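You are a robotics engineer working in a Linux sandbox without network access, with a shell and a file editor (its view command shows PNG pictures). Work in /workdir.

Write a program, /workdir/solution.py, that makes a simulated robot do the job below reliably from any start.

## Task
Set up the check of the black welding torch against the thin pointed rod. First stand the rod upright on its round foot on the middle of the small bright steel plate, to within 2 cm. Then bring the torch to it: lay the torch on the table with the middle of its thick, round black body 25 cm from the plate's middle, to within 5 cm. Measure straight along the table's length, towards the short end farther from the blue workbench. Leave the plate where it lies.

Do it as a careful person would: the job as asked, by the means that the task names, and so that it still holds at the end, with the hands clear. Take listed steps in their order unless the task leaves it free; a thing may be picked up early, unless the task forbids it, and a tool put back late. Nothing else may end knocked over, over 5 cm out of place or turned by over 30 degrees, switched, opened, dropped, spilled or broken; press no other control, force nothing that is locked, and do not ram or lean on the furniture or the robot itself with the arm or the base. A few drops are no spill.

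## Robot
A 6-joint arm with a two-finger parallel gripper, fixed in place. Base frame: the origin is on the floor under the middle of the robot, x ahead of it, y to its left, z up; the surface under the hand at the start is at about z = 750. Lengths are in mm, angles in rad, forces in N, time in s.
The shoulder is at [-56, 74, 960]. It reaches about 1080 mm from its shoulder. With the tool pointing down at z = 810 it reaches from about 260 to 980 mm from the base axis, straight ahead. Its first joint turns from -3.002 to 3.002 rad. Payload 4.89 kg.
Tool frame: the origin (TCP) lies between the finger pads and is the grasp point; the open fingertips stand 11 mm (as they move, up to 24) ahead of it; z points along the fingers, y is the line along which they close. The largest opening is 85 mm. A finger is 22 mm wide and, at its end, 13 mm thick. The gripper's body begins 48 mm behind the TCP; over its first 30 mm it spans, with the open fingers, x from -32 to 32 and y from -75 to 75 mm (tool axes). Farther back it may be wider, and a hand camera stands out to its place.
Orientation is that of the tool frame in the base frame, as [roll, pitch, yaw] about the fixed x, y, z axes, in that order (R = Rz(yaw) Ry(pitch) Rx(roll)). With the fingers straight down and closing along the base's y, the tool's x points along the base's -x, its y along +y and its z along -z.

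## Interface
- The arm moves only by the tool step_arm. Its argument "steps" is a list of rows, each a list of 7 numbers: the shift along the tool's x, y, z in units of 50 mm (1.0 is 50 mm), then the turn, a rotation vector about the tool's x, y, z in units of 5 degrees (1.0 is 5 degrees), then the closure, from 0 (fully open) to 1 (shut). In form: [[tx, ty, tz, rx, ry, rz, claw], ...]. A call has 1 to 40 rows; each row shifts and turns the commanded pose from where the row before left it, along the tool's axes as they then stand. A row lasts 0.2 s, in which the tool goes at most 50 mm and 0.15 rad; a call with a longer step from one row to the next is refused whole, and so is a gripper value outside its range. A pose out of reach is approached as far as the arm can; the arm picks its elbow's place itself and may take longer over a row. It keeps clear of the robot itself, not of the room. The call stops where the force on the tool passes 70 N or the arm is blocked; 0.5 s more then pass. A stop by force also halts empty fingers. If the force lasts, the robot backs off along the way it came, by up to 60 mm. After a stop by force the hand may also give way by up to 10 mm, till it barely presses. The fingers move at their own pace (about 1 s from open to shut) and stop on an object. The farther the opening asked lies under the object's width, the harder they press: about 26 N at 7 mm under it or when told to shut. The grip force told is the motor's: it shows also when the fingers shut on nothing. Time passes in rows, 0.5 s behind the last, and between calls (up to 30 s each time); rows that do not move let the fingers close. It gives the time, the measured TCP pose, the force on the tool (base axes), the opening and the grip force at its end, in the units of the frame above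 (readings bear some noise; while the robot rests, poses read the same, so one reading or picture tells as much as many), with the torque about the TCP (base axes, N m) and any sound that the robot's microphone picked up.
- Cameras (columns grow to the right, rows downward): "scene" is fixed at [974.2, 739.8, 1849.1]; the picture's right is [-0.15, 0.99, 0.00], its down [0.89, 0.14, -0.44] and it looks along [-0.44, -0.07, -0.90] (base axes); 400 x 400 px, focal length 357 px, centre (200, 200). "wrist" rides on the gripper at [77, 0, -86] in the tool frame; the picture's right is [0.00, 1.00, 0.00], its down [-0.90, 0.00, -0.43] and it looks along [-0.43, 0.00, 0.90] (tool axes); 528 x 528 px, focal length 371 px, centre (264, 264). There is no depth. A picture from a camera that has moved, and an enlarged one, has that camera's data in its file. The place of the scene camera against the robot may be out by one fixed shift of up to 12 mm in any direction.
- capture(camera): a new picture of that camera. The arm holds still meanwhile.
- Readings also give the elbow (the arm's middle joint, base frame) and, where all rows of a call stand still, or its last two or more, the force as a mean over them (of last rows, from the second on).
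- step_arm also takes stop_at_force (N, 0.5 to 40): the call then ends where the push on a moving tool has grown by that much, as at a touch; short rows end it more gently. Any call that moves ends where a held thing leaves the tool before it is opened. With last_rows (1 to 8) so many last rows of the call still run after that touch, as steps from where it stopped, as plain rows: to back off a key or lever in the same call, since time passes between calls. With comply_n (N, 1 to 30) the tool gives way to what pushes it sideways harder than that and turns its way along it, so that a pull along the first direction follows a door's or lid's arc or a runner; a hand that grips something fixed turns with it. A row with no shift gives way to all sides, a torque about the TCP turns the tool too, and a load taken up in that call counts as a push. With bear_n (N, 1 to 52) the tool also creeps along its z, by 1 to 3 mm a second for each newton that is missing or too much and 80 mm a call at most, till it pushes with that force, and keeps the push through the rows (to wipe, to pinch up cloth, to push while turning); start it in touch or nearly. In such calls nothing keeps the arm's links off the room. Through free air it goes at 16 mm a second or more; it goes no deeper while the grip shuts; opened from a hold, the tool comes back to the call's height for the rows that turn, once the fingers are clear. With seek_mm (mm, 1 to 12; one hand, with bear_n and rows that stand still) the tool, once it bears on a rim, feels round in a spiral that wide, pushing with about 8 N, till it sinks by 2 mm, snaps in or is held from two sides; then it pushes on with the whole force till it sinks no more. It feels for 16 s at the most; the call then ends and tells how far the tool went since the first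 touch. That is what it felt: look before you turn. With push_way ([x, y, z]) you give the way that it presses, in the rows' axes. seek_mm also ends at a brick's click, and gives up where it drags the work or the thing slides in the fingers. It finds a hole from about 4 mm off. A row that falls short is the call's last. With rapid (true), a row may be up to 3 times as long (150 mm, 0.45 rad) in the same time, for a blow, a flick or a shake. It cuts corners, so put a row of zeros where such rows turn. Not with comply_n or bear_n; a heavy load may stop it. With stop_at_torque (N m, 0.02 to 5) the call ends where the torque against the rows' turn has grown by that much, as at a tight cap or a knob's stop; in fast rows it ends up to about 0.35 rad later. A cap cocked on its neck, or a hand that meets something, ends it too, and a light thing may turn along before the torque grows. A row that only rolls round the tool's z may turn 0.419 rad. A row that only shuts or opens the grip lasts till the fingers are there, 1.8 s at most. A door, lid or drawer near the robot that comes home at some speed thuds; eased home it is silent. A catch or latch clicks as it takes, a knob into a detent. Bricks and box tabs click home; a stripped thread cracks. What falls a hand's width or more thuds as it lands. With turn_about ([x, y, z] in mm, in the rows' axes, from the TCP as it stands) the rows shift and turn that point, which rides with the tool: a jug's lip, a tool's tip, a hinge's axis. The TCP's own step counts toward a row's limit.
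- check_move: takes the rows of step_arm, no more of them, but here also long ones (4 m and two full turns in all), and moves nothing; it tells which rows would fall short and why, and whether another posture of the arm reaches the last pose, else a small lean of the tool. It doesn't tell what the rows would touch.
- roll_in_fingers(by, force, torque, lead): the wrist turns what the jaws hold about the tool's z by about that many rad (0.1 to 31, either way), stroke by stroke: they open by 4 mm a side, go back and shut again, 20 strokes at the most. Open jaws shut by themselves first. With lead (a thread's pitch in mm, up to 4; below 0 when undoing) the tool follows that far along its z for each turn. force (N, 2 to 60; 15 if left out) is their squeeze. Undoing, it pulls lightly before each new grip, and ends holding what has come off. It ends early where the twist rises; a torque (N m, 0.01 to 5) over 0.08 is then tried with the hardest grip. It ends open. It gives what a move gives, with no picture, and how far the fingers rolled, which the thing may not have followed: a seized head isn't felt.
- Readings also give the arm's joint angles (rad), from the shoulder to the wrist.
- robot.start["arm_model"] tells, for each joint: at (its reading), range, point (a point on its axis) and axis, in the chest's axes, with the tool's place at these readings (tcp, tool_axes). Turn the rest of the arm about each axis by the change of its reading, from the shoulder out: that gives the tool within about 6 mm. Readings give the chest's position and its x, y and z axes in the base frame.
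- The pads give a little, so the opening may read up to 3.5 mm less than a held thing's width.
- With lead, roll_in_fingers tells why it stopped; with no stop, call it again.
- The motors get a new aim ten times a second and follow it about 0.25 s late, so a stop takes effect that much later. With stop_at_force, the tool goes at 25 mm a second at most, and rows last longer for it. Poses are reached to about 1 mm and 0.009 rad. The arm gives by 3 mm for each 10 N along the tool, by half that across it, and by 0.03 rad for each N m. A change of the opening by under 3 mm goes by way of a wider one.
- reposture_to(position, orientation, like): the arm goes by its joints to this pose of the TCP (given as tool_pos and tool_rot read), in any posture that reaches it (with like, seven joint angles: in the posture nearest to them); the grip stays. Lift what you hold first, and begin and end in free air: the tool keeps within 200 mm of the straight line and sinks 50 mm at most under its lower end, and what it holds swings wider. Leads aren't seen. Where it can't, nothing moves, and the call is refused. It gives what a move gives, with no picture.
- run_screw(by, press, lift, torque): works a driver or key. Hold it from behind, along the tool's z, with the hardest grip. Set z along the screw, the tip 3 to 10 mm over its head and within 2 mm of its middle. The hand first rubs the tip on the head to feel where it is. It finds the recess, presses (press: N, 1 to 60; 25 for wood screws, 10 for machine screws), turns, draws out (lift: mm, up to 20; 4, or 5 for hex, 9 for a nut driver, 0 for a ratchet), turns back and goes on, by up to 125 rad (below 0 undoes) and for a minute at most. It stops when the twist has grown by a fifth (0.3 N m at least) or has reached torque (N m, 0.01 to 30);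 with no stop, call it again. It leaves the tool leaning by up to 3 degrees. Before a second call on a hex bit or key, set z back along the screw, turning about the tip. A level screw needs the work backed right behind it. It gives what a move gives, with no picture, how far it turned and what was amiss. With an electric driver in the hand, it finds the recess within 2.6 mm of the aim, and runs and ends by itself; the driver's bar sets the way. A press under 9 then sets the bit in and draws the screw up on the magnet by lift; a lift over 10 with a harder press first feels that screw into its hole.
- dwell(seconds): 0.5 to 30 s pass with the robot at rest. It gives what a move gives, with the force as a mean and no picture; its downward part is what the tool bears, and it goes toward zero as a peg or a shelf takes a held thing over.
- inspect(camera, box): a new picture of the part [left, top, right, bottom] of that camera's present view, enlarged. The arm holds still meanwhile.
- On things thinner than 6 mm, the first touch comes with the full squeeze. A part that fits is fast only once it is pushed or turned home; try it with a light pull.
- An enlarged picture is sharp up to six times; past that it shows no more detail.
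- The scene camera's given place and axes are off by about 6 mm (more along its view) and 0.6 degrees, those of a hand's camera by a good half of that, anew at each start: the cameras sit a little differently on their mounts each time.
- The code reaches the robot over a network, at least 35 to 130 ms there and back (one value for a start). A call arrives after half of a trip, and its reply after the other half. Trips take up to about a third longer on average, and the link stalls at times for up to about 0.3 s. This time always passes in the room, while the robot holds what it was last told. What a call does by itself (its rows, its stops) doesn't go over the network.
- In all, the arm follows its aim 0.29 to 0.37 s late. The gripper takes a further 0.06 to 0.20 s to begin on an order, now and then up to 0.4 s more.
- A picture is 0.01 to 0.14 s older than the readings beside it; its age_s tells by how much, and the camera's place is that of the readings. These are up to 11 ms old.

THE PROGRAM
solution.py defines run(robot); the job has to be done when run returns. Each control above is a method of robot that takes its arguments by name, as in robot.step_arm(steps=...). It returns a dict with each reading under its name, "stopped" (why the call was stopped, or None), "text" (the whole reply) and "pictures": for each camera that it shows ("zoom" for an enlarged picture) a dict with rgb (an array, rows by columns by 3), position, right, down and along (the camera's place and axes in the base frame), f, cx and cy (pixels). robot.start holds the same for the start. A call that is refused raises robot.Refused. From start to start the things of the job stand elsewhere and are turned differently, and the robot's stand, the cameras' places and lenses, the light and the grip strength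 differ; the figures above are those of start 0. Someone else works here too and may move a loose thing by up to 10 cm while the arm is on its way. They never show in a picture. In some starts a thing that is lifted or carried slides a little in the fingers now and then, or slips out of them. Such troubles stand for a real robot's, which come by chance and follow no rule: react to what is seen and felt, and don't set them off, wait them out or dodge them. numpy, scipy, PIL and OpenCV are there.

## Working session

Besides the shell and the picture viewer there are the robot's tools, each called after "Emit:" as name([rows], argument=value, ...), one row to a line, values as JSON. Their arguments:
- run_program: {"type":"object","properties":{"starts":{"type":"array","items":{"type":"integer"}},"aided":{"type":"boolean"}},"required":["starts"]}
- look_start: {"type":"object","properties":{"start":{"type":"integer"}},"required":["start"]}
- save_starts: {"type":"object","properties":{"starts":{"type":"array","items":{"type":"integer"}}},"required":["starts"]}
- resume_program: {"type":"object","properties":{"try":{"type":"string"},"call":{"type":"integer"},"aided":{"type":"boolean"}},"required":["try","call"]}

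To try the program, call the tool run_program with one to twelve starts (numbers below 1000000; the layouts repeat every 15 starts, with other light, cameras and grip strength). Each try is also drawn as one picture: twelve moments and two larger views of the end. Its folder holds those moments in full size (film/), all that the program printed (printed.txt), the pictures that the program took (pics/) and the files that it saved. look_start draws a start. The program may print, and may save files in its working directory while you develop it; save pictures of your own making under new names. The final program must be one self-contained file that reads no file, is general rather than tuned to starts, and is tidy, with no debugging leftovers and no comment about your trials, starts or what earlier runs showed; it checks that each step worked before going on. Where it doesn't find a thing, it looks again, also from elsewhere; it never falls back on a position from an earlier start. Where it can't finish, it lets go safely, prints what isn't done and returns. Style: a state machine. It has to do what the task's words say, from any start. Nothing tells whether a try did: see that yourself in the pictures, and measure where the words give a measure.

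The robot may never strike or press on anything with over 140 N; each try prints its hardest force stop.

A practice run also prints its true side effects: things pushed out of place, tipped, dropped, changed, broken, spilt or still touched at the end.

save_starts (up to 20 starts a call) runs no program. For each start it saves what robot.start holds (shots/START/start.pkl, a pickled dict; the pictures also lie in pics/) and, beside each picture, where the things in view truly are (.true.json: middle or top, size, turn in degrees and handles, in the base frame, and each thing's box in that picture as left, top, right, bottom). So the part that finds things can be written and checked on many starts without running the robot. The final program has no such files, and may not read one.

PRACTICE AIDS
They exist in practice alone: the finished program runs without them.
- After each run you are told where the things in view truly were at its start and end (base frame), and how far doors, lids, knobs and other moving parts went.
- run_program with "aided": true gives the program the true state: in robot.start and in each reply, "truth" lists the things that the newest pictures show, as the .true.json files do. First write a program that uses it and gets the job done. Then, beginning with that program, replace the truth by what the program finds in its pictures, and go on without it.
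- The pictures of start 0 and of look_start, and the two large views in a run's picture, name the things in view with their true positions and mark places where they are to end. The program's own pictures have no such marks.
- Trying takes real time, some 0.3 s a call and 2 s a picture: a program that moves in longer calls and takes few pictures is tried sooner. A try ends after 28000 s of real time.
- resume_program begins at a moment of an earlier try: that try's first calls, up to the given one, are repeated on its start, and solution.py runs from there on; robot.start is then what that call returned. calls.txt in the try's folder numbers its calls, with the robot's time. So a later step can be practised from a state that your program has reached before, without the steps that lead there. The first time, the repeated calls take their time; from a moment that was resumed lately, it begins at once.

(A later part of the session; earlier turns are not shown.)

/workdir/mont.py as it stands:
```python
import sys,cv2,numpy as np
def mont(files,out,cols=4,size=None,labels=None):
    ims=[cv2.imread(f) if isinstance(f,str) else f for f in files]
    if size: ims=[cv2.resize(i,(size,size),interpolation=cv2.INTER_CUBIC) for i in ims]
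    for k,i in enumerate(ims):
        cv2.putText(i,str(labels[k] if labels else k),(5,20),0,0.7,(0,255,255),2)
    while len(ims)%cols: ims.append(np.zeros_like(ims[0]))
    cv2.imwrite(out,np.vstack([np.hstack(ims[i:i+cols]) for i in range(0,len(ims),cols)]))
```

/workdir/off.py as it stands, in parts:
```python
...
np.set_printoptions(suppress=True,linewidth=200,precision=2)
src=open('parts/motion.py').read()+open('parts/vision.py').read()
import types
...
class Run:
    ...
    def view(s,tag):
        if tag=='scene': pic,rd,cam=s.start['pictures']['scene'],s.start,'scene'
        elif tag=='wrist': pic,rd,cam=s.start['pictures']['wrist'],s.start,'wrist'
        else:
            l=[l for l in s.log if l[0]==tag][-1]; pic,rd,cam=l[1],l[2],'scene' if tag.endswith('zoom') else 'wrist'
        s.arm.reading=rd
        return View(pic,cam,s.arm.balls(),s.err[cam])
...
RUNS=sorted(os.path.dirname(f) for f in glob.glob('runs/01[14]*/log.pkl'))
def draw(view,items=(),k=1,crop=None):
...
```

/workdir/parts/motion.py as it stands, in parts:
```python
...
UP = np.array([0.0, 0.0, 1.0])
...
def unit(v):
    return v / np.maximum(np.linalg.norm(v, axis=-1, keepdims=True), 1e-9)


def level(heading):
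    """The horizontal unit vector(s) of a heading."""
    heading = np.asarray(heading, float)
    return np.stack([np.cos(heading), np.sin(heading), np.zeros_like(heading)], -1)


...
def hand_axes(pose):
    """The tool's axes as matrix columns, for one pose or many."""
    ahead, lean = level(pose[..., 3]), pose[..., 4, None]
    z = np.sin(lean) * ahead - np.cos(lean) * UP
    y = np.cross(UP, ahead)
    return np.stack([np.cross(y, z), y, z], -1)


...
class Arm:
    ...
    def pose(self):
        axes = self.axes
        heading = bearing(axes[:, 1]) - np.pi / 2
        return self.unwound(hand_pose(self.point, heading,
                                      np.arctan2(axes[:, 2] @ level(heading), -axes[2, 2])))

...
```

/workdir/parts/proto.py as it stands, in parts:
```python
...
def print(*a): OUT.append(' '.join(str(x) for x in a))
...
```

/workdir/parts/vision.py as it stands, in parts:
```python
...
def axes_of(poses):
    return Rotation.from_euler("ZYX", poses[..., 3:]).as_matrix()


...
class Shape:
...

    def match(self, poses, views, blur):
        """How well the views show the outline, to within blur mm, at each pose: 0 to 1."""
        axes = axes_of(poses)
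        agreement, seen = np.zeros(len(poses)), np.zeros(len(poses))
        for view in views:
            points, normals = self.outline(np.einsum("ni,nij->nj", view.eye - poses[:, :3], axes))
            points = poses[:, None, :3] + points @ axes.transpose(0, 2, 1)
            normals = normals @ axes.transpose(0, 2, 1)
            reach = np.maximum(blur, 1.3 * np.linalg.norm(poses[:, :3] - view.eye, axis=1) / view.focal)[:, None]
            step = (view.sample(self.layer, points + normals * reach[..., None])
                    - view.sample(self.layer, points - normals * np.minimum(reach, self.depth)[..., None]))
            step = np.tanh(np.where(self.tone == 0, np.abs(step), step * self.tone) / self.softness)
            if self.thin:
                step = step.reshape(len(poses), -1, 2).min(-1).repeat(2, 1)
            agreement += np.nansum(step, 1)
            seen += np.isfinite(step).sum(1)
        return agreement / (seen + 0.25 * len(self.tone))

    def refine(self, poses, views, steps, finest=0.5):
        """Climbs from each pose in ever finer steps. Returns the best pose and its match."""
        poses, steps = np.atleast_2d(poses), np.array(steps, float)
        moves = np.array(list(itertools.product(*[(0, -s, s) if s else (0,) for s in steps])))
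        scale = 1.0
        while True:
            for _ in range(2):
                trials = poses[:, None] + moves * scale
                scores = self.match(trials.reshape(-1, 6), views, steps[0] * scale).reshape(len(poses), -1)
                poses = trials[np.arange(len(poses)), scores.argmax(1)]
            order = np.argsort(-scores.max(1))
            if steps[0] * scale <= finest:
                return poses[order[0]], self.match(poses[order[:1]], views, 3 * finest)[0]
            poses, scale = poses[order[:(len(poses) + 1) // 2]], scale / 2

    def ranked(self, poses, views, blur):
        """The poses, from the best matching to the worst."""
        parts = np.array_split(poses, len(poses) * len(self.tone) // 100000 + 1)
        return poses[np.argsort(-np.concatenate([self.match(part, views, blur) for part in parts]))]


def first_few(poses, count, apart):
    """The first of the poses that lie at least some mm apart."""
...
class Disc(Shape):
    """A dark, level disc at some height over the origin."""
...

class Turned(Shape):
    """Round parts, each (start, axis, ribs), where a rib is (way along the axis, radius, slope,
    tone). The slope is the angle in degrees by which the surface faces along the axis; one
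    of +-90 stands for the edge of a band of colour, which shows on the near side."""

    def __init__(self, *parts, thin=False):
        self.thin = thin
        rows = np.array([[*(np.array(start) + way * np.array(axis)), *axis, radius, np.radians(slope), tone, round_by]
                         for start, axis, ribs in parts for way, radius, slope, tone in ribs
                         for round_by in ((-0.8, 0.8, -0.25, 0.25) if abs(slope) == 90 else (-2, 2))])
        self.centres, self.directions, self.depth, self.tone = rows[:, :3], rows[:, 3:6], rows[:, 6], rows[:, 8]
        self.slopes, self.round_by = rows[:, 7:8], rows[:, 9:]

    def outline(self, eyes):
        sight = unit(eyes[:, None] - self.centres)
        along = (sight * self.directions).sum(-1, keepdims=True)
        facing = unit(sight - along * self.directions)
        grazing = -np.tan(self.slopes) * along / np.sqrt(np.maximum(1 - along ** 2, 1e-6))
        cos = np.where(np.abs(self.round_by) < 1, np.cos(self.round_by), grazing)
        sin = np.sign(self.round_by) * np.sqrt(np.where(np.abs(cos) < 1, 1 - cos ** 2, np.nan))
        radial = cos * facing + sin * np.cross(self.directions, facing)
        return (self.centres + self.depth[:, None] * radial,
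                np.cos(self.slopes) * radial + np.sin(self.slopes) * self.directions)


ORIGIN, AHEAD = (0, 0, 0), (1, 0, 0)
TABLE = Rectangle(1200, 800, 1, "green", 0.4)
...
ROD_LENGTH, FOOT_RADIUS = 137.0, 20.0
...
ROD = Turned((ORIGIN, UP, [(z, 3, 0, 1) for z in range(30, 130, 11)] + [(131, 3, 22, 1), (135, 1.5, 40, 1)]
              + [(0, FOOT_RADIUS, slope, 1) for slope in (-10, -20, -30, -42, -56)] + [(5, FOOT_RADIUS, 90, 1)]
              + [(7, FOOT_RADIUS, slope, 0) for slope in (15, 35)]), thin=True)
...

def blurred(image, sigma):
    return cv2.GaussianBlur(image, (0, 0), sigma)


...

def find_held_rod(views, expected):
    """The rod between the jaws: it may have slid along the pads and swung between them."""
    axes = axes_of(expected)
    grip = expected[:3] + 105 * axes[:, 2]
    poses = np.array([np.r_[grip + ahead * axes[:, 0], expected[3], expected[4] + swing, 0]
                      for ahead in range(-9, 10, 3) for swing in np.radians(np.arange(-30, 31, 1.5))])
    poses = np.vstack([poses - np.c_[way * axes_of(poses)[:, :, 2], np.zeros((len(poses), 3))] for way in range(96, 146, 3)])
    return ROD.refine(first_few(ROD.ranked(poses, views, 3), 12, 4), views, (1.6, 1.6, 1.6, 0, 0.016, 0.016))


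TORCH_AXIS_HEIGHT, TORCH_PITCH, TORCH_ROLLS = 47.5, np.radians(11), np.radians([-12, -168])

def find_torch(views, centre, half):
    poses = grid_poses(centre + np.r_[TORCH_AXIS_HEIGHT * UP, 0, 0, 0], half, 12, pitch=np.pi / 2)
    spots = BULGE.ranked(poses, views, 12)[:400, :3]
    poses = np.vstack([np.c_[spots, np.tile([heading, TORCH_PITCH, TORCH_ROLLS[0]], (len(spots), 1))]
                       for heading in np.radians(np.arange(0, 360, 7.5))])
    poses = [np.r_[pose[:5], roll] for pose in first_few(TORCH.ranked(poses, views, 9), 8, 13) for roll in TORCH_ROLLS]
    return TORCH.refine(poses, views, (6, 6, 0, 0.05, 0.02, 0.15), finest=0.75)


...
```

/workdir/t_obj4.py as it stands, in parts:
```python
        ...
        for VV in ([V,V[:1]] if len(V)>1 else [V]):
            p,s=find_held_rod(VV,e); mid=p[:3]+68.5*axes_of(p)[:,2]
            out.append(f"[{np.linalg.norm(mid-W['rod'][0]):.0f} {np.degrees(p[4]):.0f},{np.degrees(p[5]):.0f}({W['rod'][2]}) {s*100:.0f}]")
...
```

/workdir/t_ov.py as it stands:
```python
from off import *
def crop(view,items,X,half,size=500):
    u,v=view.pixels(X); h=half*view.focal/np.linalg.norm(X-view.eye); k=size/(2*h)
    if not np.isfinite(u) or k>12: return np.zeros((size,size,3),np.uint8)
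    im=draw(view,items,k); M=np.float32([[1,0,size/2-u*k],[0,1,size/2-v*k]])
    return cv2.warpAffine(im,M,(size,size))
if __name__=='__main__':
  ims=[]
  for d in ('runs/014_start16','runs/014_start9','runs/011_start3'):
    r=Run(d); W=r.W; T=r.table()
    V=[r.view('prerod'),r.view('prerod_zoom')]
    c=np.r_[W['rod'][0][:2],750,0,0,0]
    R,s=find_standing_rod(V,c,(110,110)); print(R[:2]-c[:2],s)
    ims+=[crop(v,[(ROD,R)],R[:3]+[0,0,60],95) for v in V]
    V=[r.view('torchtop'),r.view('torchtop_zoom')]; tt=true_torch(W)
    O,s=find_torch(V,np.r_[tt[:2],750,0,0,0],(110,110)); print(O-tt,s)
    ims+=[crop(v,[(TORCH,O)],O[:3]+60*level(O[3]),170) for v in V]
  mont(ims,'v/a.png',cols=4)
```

```bash
cd /workdir && python3 - <<'E'
s=open('parts/vision.py').read()
s=s.replace('''    def match(self, poses, views, blur):
        """How well the views show the outline, to within blur mm, at each pose: 0 to 1."""
''','''    def tally(self, poses, views, blur):
        """Per pose: how many outline points the views bear out, to within blur mm, of how many seen."""
''')
s=s.replace('''        return agreement / (seen + 0.25 * len(self.tone))
''','''        return agreement, seen

    def evidence(self, poses, views, blur):
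        agreement, seen = self.tally(poses, views, blur)
        return agreement - 0.2 * seen

    def match(self, pose, views, blur):
        """How well the views show the outline at this pose: 0 to 1."""
        agreement, seen = self.tally(pose[None], views, blur)
        return agreement[0] / (seen[0] + 0.25 * len(self.tone))
''')
s=s.replace("scores = self.match(trials","scores = self.evidence(trials").replace("self.match(poses[order[:1]], views, 3 * finest)[0]","self.match(poses[order[0]], views, 3 * finest)").replace("[self.match(part, views, blur)","[self.evidence(part, views, blur)")
open('parts/vision.py','w').write(s)
E
export OMP_NUM_THREADS=1; (python3 t_obj4.py 0 > v/o0.txt &  python3 t_obj4.py 1 > v/o1.txt; wait); cat v/o0.txt v/o1.txt
cat > t_ov4.py <<'E'
from t_ov import *
ims=[]
for d,tag in (('011_start1','preplate'),('014_start10','preplate'),('014_start14','preplate'),('014_start16','preplate'),('014_start11','preplate'),('014_start13','preplate')):
    r=Run('runs/'+d); W=r.Ws[tag]; V=[r.view(tag),r.view(tag+'_zoom')]; g=r.arm.pose
    e=np.r_[g[:3]+6*hand_axes(g)[:,2]-105*UP,g[3],0,0]
    p,s=find_held_rod(V[:1],e)
    ims+=[draw(V[0],[(ROD,p)]),draw(V[1],[(ROD,p)])]
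mont(ims,'v/a.png',cols=4,size=500)
E
python3 t_ov4.py
```

```text
011_start1   1/57 4/52 | 1/51 | 1/69 1/60 | survey 1/64 FALSE 42 45 17 HELD [1 -2,-0(1) 55] [19 -19,0(1) 59] [10 -6,0(0) 57]
011_start3   1/72 1/62 | 1/63 | 1/81 2/73 | survey 0/66 FALSE 49 32 21 HELD [2 -1,0(0) 75] [38 -19,0(0) 66] [33 -17,-0(1) 59]
011_start6   1/60 2/69 | 1/60 | 1/79 2/69 | survey 1/49 FALSE 46 26 19 HELD [1 -1,1(0) 55] [36 -19,1(0) 50] [8 1,-0(1) 65]
014_start10  2/69 3/55 | 5/56 | 2/76 1/65 | survey 2/69 FALSE 39 33 18 HELD [1 -0,0(2) 58] [40 -22,0(2) 57] [2 -3,-0(2) 72] [38 -20,0(2) 54]
014_start12  1/76 2/63 | 2/51 | 2/67 3/67 | survey 2/62 FALSE 31 32 6 HELD [3 0,-0(2) 60] [39 -17,0(2) 58] [2 -0,0(2) 73] [4 1,0(2) 61]
014_start14  2/54 2/36 | 1/37 | 1/83 1/73 | survey 1/71 FALSE 34 35 16 HELD [2 1,0(0) 72] [7 5,0(0) 68] [2 -0,0(0) 76] [3 -1,0(0) 64]
014_start16  2/66 8/53 | 2/53 | 2/65 2/57 | survey 3/66 FALSE 43 31 22 HELD [2 -3,0(4) 63] [34 -22,-0(4) 55] [1 -4,0(4) 73] [38 -24,0(4) 56]
011_start2   1/69 3/51 | 7/47 | 1/69 2/58 | survey 1/58 FALSE 43 45 14 HELD [1 0,0(0) 58] [12 -21,0(0) 55] [10 -13,0(1) 55]
011_start4   1/67 1/54 | 2/52 | 2/72 2/60 | survey 1/66 FALSE 37 38 16 HELD [14 -13,-0(0) 50] [16 -24,-1(0) 56] [11 -4,-0(0) 54]
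011_start7   2/69 13/43 | 2/62 | 1/68 2/57 | survey 3/58 FALSE 44 38 -0 HELD [1 1,0(0) 65] [39 -5,-0(0) 51] [1 0,0(0) 61]
014_start11  1/67 5/50 | 4/47 | 0/68 1/57 | survey 2/64 FALSE 41 28 4 HELD [5 -4,0(2) 45] [38 -14,1(2) 55] [1 -3,0(2) 59] [36 -10,0(2) 52]
014_start13  2/71 1/48 | 21/42 | 2/74 2/66 | survey 2/62 FALSE 36 24 19 HELD [1 -4,-0(3) 64] [33 -17,0(3) 55] [1 -3,0(3) 72] [7 2,0(3) 65]
014_start15  2/62 2/44 | 1/55 | 1/80 1/70 | survey 1/62 FALSE 29 29 20 HELD [2 -0,-0(0) 68] [3 2,-0(0) 63] [2 0,-0(0) 76] [14 -7,0(0) 62]
014_start9   1/70 2/59 | 2/73 | 2/81 4/76 | survey 3/61 FALSE 29 33 21 HELD [3 0,-0(0) 72] [8 1,-0(0) 68] [2 -0,-0(0) 76] [7 5,-0(0) 66]
```

View /workdir/v/a.png

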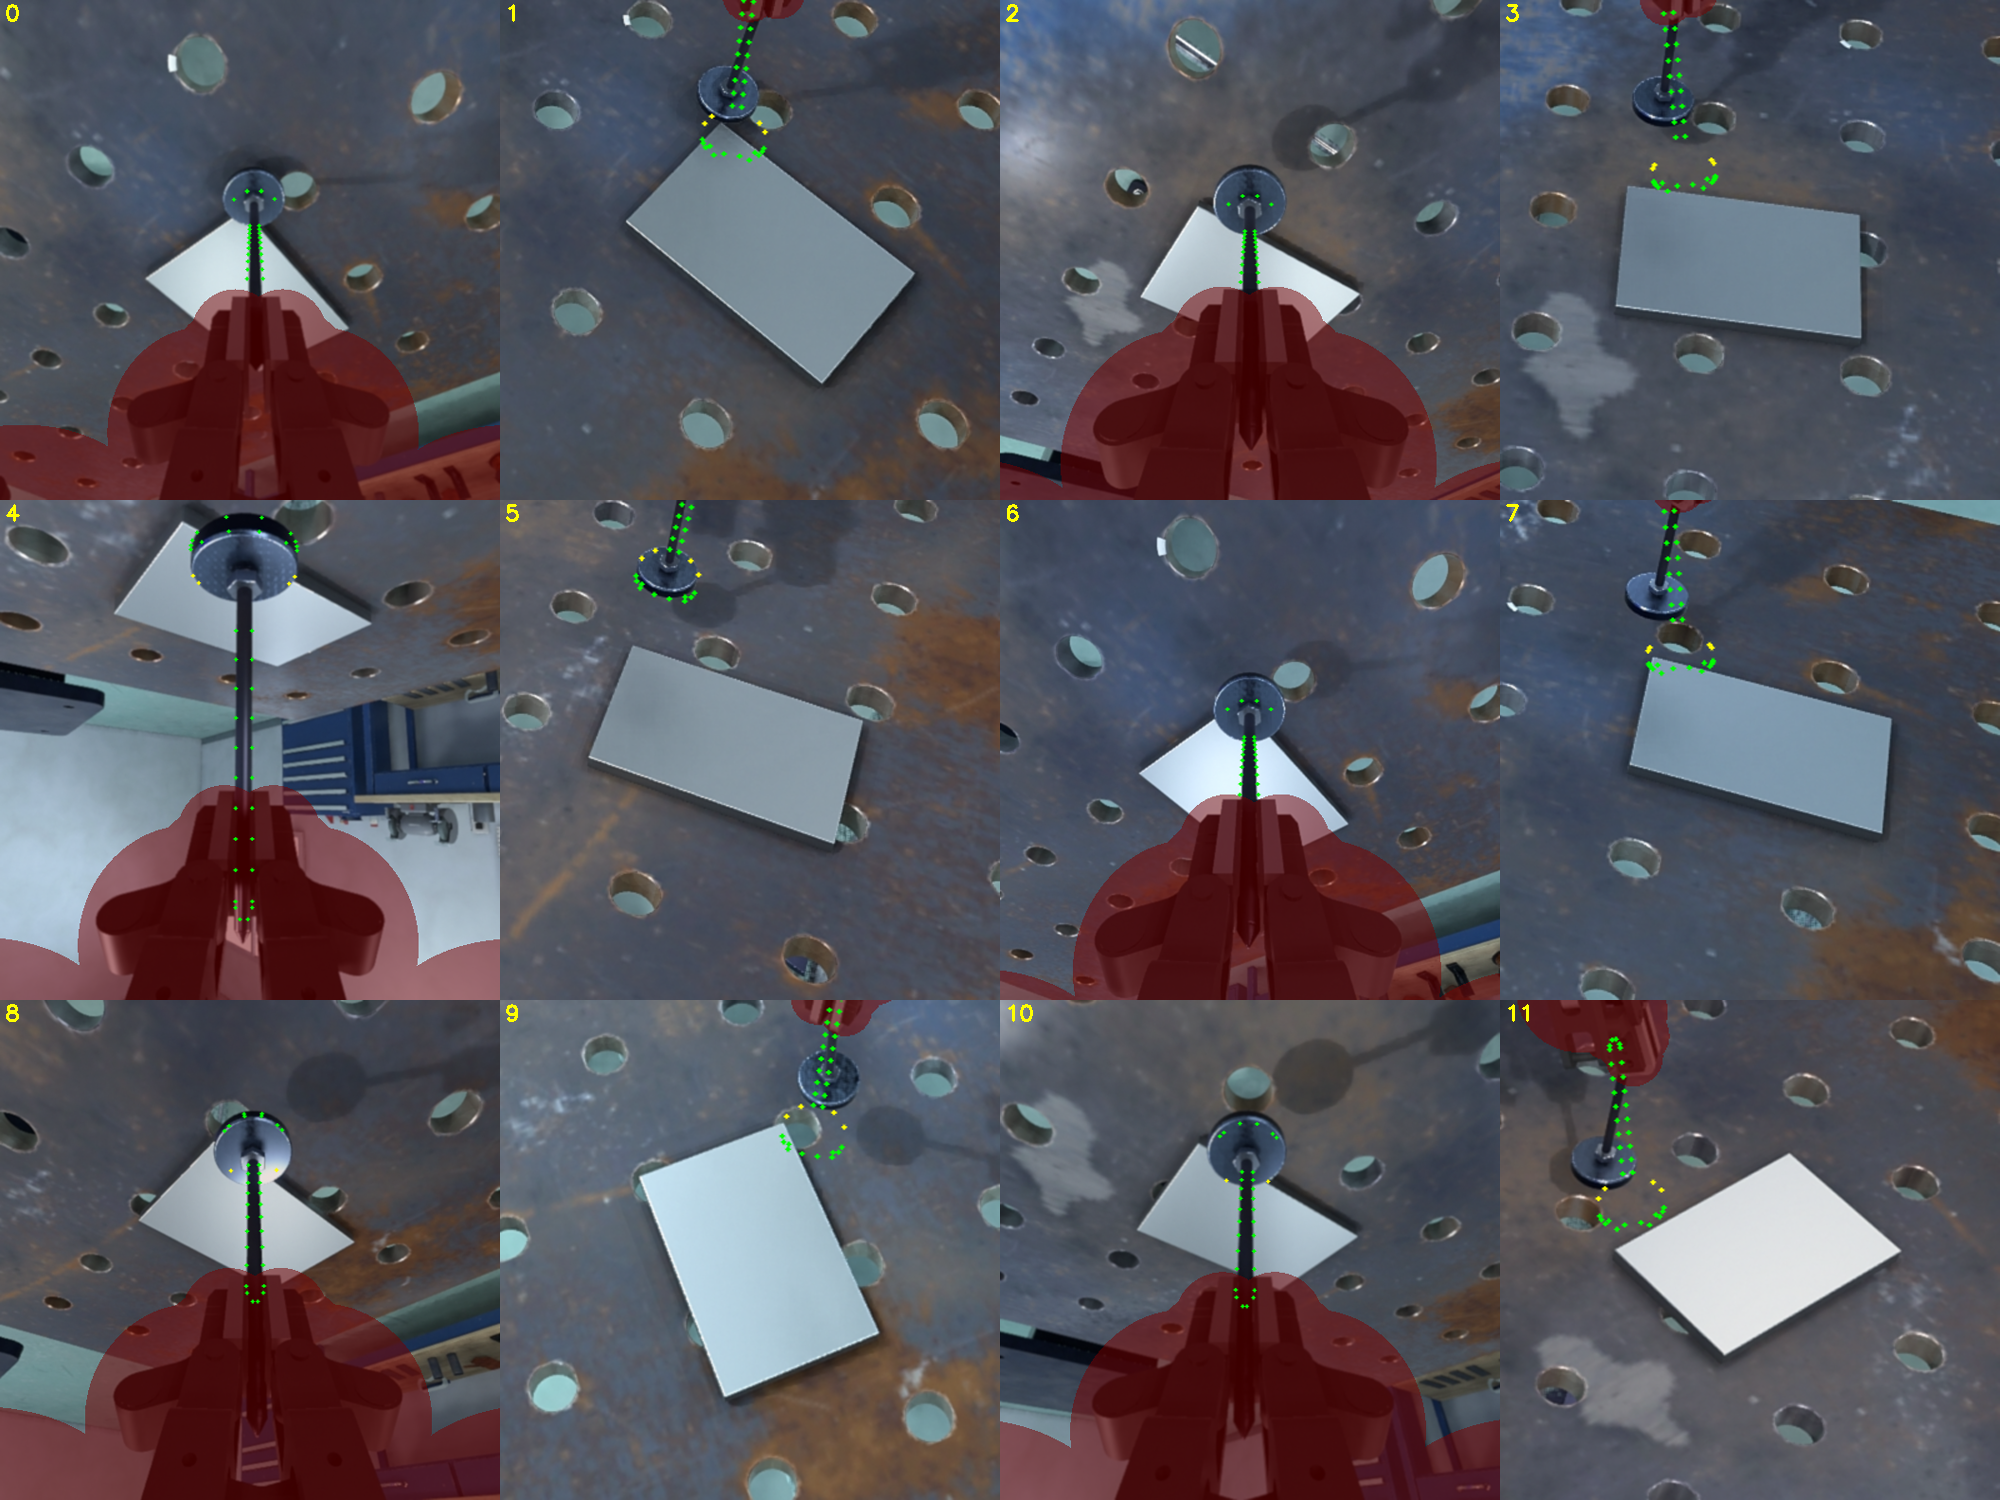

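```bash
cd /workdir && python3 - <<'E'
s=open('parts/vision.py').read()
old=s[s.index("class Turned(Shape):"):s.index("ORIGIN, AHEAD =")]
new='''def rib(way, radius, slope=0, tone=1, angles=(np.nan,)):
    """Pairs of outline points on a circle round an axis. The slope is the angle by which their
    normals face along the axis. They lie at the given angles from the side that faces the eye
    or, without angles, where the line of sight grazes the surface. Angles are in degrees."""
    return [(way, radius, np.radians(slope), tone, np.radians(angle), side) for angle in angles for side in (-1, 1)]


class Turned(Shape):
    """Round parts, each (start, axis, ribs). A thin shape counts a pair of points only if both match."""

    def __init__(self, *parts, thin=False):
        rows = np.array([[*(np.array(start) + way * np.array(axis)), *axis, *rest]
                         for start, axis, ribs in parts for way, *rest in itertools.chain(*ribs)])
        self.centres, self.directions, self.depth, self.tone = rows[:, :3], rows[:, 3:6], rows[:, 6], rows[:, 8]
        self.slopes, self.angles, self.sides, self.thin = rows[:, 7:8], rows[:, 9:10], rows[:, 10:], thin

    def outline(self, eyes):
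        sight = unit(eyes[:, None] - self.centres)
        along = (sight * self.directions).sum(-1, keepdims=True)
        facing = unit(sight - along * self.directions)
        grazing = -np.tan(self.slopes) * along / np.sqrt(np.maximum(1 - along ** 2, 1e-6))
        cos = np.where(np.isnan(self.angles), grazing, np.cos(self.angles))
        sin = self.sides * np.sqrt(np.where(np.abs(cos) < 1, 1 - cos ** 2, np.nan))
        radial = cos * facing + sin * np.cross(self.directions, facing)
        return (self.centres + self.depth[:, None] * radial,
                np.cos(self.slopes) * radial + np.sin(self.slopes) * self.directions)


'''
s=s.replace(old,new)
old=s[s.index("SHAFT = "):s.index("def blurred(")]
new='''FOOT_RIBS = [rib(0, FOOT_RADIUS, -20, 1, (12, 36, 60)), rib(3, FOOT_RADIUS),
             rib(7, FOOT_RADIUS, 0, 0, (15, 45, 100, 120, 140, 160))]
FOOT = Turned((ORIGIN, UP, FOOT_RIBS + [rib(z, 3) for z in (40, 55)]))
SHAFT = Turned((ORIGIN, UP, [rib(z, 3) for z in (28, 53, 78, 103, 128)]), thin=True)
ROD = Turned((ORIGIN, UP, FOOT_RIBS + [rib(z, 3) for z in range(30, 130, 11)] + [rib(131, 3, 22), rib(135, 1.5, 40)]), thin=True)
TUBE_MOUTH = Disc(20.5, 100, 0.6)

# The torch's origin is the middle of its round body, and its neck sets out along x.
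BEND, BENT = (185, 0, 0), (0.755, -0.656, 0)
BULGE = Turned((ORIGIN, UP, [rib(48 * np.sin(a), 48 * np.cos(a), np.degrees(a)) for a in np.radians([-35, -18, 0, 18, 35])]))
TORCH = Turned((ORIGIN, AHEAD, [rib(-62, 46, 0, -1), rib(-54, 45, -90, 1, (15, 45)), rib(-36, 42.5, -90, 1, (15, 45)),
                                rib(-26, 42, -12), rib(-10, 47.5, -15), rib(-2, 48.3), rib(7, 48.3, 10), rib(14, 46.5, 20),
                                rib(22, 44, 30), rib(31, 37, 42), rib(44, 27, 20), rib(57, 17.5), rib(64, 17.3), rib(70, 16.8)]
                + [rib(way, 8.5) for way in (79, 90, 105, 120, 135, 150, 165)]),
               (BEND, BENT, [rib(20, 8.5), rib(38, 8.5), rib(51, 9, 90, 1, (15, 45)), rib(70, 10, 0, -1), rib(90, 9.5, 0, -1)]))


'''
s=s.replace(old,new)
s=s.replace("12, pitch=np.pi / 2)","12)")
old=s[s.index("def find_held_rod"):s.index("TORCH_AXIS_HEIGHT, TORCH_PITCH")]
new='''def find_held_rod(views, grip, heading):
    """The rod between the jaws: it may have slid along the pads and swung between them."""
    poses = np.array([[way, across, 0, heading, swing, 0] for way in range(90, 150, 2) for across in (-2, 0, 2)
                      for swing in np.radians(np.arange(-35, 36, 1))])
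    poses[:, :3] = grip + np.einsum("nij,nj->ni", axes_of(poses), poses[:, [2, 1, 0]] * [0, 1, -1])
    pose, match = FOOT.refine(first_few(FOOT.ranked(poses, views, 2.5), 12, 4), views, (1.6, 1.6, 1.6, 0, 0, 0))
    pose[4] = np.arctan2((grip - pose[:3]) @ level(heading), (grip - pose[:3])[2])
    return pose, match


'''
s=s.replace(old,new)
open('parts/vision.py','w').write(s)
for f in ('t_obj4.py','t_ov4.py'):
    s=open(f).read().replace("find_held_rod(VV,e)","find_held_rod(VV,e[:3]+105*UP,e[3])").replace("find_held_rod(V[:1],e)","find_held_rod(V[:1],e[:3]+105*UP,e[3])"); open(f,'w').write(s)
E
export OMP_NUM_THREADS=1; (python3 t_obj4.py 0 > v/o0.txt &  python3 t_obj4.py 1 > v/o1.txt; wait); cat v/o0.txt v/o1.txt; python3 t_ov4.py
```

```text
011_start1   1/57 6/49 | 0/51 | 1/72 1/70 | survey 1/57 FALSE 48 41 25 HELD [2 -2,0(1) 61] [3 -2,0(1) 50] [5 -2,0(0) 70]
011_start3   1/61 26/50 | 1/55 | 1/80 2/72 | survey 1/60 FALSE 48 28 18 HELD [2 2,0(0) 75] [2 1,0(0) 66] [2 2,0(1) 56]
011_start6   1/56 2/64 | 3/56 | 1/84 1/70 | survey 1/53 FALSE 58 22 20 HELD [1 -1,0(0) 70] [6 -4,0(0) 66] [1 -2,0(1) 74]
014_start10  2/63 3/60 | 3/55 | 2/77 3/70 | survey 1/66 FALSE 32 28 18 HELD [1 -1,0(2) 62] [1 -1,0(2) 53] [2 -1,0(2) 83] [6 -2,0(2) 72]
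014_start12  1/72 1/65 | 2/51 | 2/75 2/70 | survey 1/64 FALSE 33 30 19 HELD [2 -2,0(2) 70] [7 -4,0(2) 65] [1 -2,0(2) 83] [3 -2,0(2) 72]
014_start14  2/47 1/35 | 1/35 | 1/81 2/72 | survey 1/67 FALSE 37 26 16 HELD [3 0,0(0) 69] [3 -0,0(0) 71] [2 -1,0(0) 78] [2 -1,0(0) 66]
014_start16  1/61 7/52 | 2/52 | 2/73 2/72 | survey 3/65 FALSE 39 28 18 HELD [3 -2,0(4) 67] [3 -2,0(4) 54] [3 -2,0(4) 80] [5 -3,0(4) 73]
011_start2   1/60 3/53 | 2/41 | 2/59 6/49 | survey 1/53 FALSE 49 39 18 HELD [1 0,0(0) 57] [39 9,0(0) 40] [5 3,0(1) 52]
011_start4   1/60 3/57 | 3/55 | 1/72 2/70 | survey 1/55 FALSE 28 40 24 HELD [2 -1,0(0) 48] [4 -2,0(0) 41] [3 -1,0(0) 70]
011_start7   2/67 2/55 | 7/58 | 1/64 2/53 | survey 3/57 FALSE 53 34 3 HELD [1 1,0(0) 70] [1 1,0(0) 69] [1 1,0(0) 66]
014_start11  1/64 3/53 | 1/54 | 1/68 1/55 | survey 3/57 FALSE 30 22 13 HELD [1 -2,0(2) 66] [2 -2,0(2) 61] [1 -2,0(2) 66] [1 -1,0(2) 55]
014_start13  2/66 4/47 | 3/51 | 2/71 2/67 | survey 2/59 FALSE 29 29 18 HELD [2 -2,0(3) 68] [4 -2,0(3) 68] [1 -2,0(3) 74] [6 -3,0(3) 78]
014_start15  2/52 2/36 | 1/49 | 1/77 2/68 | survey 1/56 FALSE 27 33 19 HELD [1 1,0(0) 59] [1 0,0(0) 62] [2 2,0(0) 73] [42 -32,0(0) 35]
014_start9   1/59 2/55 | 1/60 | 2/80 2/73 | survey 1/56 FALSE 32 31 19 HELD [1 -2,0(0) 65] [2 -2,0(0) 64] [1 -1,0(0) 73] [1 -2,0(0) 57]
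```

View /workdir/v/a.png

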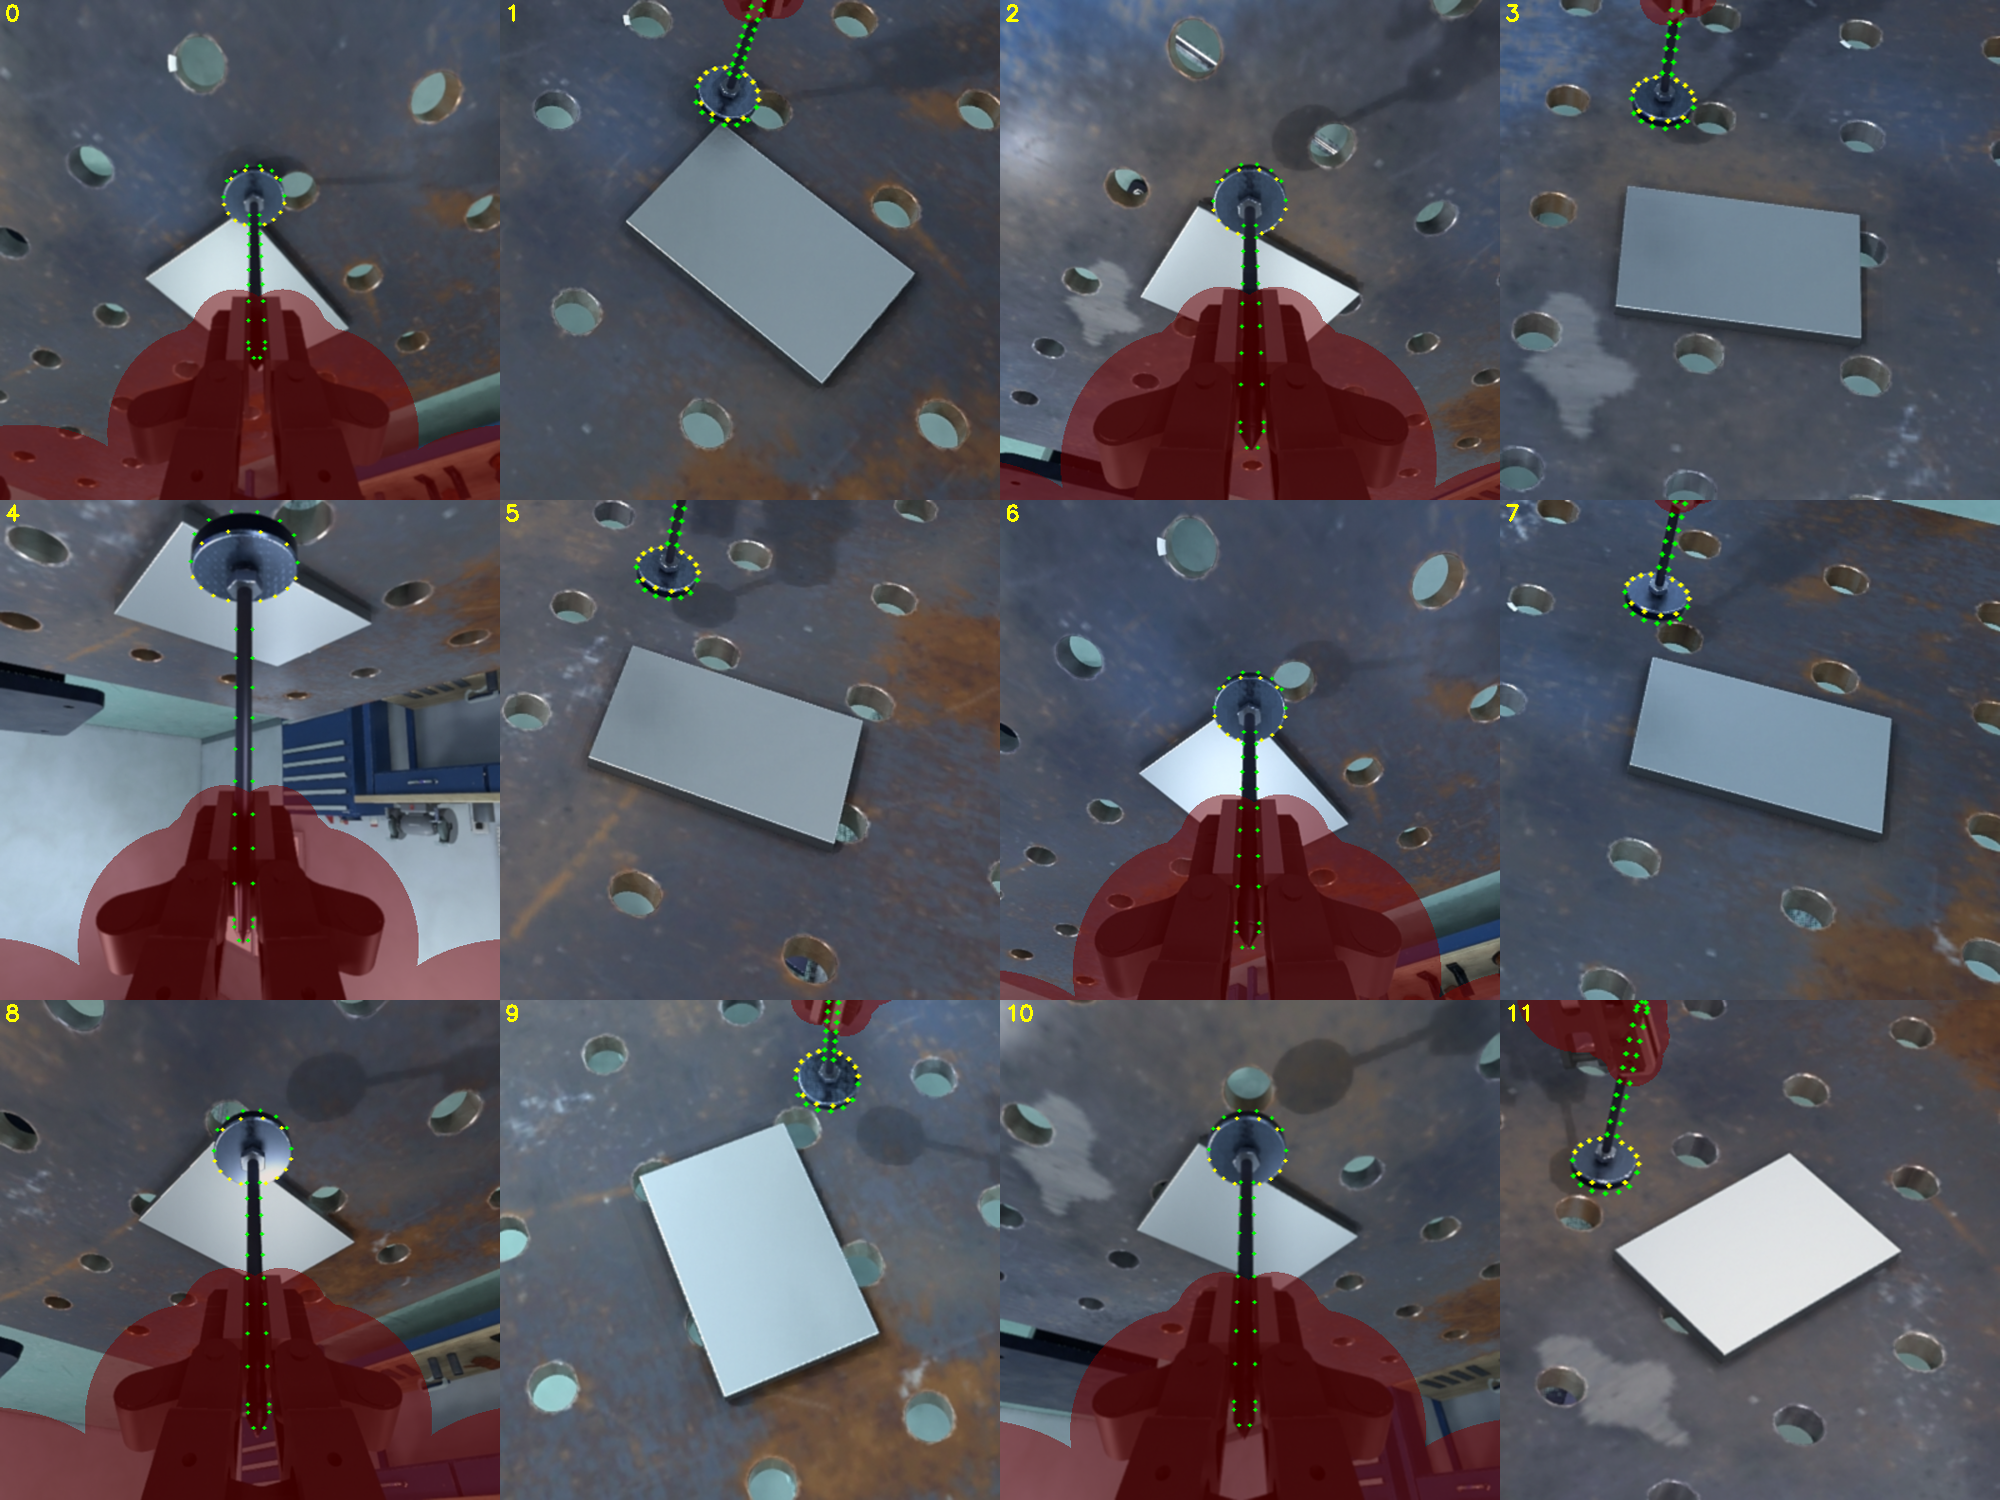

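```bash
cd /workdir && cat > t_dim.py <<'E'
from off import *
data=[]
for d in RUNS[6:]:
    r=Run(d)
    for tag in ('prerod','rodplaced'):
        V=[r.view(tag),r.view(tag+'_zoom')]; c=np.r_[r.Ws[tag]['rod'][0]-[0,0,69],0,0,0]
        if r.Ws[tag]['rod'][2]==0: data.append((V,ROD.refine(c,V,(1,1,0,0,0,0))[0]))
def sc(ribs,thin=False):
    sh=Turned((ORIGIN,UP,ribs),thin=thin); return round(np.mean([sh.match(p,V,0.5) for V,p in data]),2)
print('shaft',[(r,sc([rib(z,r) for z in range(30,130,11)])) for r in (2.5,2.75,3,3.25,3.5)])
for z in (-1,0,1,2): print('bottom',z,[(r,sc([rib(z,r,-20,1,(12,36,60))])) for r in (18.5,19,19.5,20,20.5,21)])
for z in (4,5,6,7,8,9): print('near top',z,[(r,sc([rib(z,r,0,-1,(15,45))])) for r in (18.5,19,19.5,20,20.5,21)])
for z in (4,5,6,7,8,9): print('far top',z,[(r,sc([rib(z,r,0,0,(100,120,140,160))])) for r in (18.5,19,19.5,20,20.5,21)])
print('side',[(r,sc([rib(3,r)])) for r in (18.5,19,19.5,20,20.5,21)])
for z in (130,132,134,136,138): print('tip',z,[(r,sc([rib(z,r,30)])) for r in (1,1.5,2,2.5,3)])
E
python3 t_dim.py | sed 's/np.float64//g'
```

```text
shaft [(2.5, (0.82)), (2.75, (0.83)), (3, (0.82)), (3.25, (0.8)), (3.5, (0.75))]
bottom -1 [(18.5, (0.58)), (19, (0.69)), (19.5, (0.76)), (20, (0.72)), (20.5, (0.6)), (21, (0.49))]
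bottom 0 [(18.5, (0.39)), (19, (0.61)), (19.5, (0.74)), (20, (0.8)), (20.5, (0.78)), (21, (0.65))]
bottom 1 [(18.5, (-0.1)), (19, (0.39)), (19.5, (0.66)), (20, (0.78)), (20.5, (0.81)), (21, (0.79))]
bottom 2 [(18.5, (-0.69)), (19, (-0.33)), (19.5, (0.34)), (20, (0.69)), (20.5, (0.8)), (21, (0.82))]
near top 4 [(18.5, (0.85)), (19, (0.84)), (19.5, (0.77)), (20, (0.52)), (20.5, (0.01)), (21, (-0.41))]
near top 5 [(18.5, (0.84)), (19, (0.87)), (19.5, (0.87)), (20, (0.8)), (20.5, (0.55)), (21, (0.11))]
near top 6 [(18.5, (0.62)), (19, (0.83)), (19.5, (0.87)), (20, (0.86)), (20.5, (0.77)), (21, (0.55))]
near top 7 [(18.5, (0.08)), (19, (0.51)), (19.5, (0.77)), (20, (0.85)), (20.5, (0.83)), (21, (0.72))]
near top 8 [(18.5, (-0.33)), (19, (-0.07)), (19.5, (0.32)), (20, (0.66)), (20.5, (0.78)), (21, (0.78))]
near top 9 [(18.5, (-0.32)), (19, (-0.3)), (19.5, (-0.14)), (20, (0.14)), (20.5, (0.46)), (21, (0.64))]
far top 4 [(18.5, (0.22)), (19, (0.27)), (19.5, (0.34)), (20, (0.41)), (20.5, (0.45)), (21, (0.48))]
far top 5 [(18.5, (0.25)), (19, (0.33)), (19.5, (0.41)), (20, (0.48)), (20.5, (0.52)), (21, (0.49))]
far top 6 [(18.5, (0.34)), (19, (0.44)), (19.5, (0.5)), (20, (0.55)), (20.5, (0.53)), (21, (0.46))]
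far top 7 [(18.5, (0.48)), (19, (0.51)), (19.5, (0.55)), (20, (0.57)), (20.5, (0.47)), (21, (0.31))]
far top 8 [(18.5, (0.52)), (19, (0.54)), (19.5, (0.54)), (20, (0.44)), (20.5, (0.27)), (21, (0.16))]
far top 9 [(18.5, (0.49)), (19, (0.47)), (19.5, (0.4)), (20, (0.27)), (20.5, (0.16)), (21, (0.1))]
side [(18.5, (-0.16)), (19, (-0.23)), (19.5, (-0.22)), (20, (-0.14)), (20.5, (-0.01)), (21, (0.03))]
tip 130 [(1, (-0.28)), (1.5, (-0.14)), (2, (0.31)), (2.5, (0.68)), (3, (0.77))]
tip 132 [(1, (-0.1)), (1.5, (0.31)), (2, (0.63)), (2.5, (0.71)), (3, (0.7))]
tip 134 [(1, (0.36)), (1.5, (0.49)), (2, (0.57)), (2.5, (0.5)), (3, (0.27))]
tip 136 [(1, (0.2)), (1.5, (0.15)), (2, (0.02)), (2.5, (-0.02)), (3, (-0.02))]
tip 138 [(1, (-0.07)), (1.5, (-0.04)), (2, (-0.01)), (2.5, (0.01)), (3, (0.04))]
```

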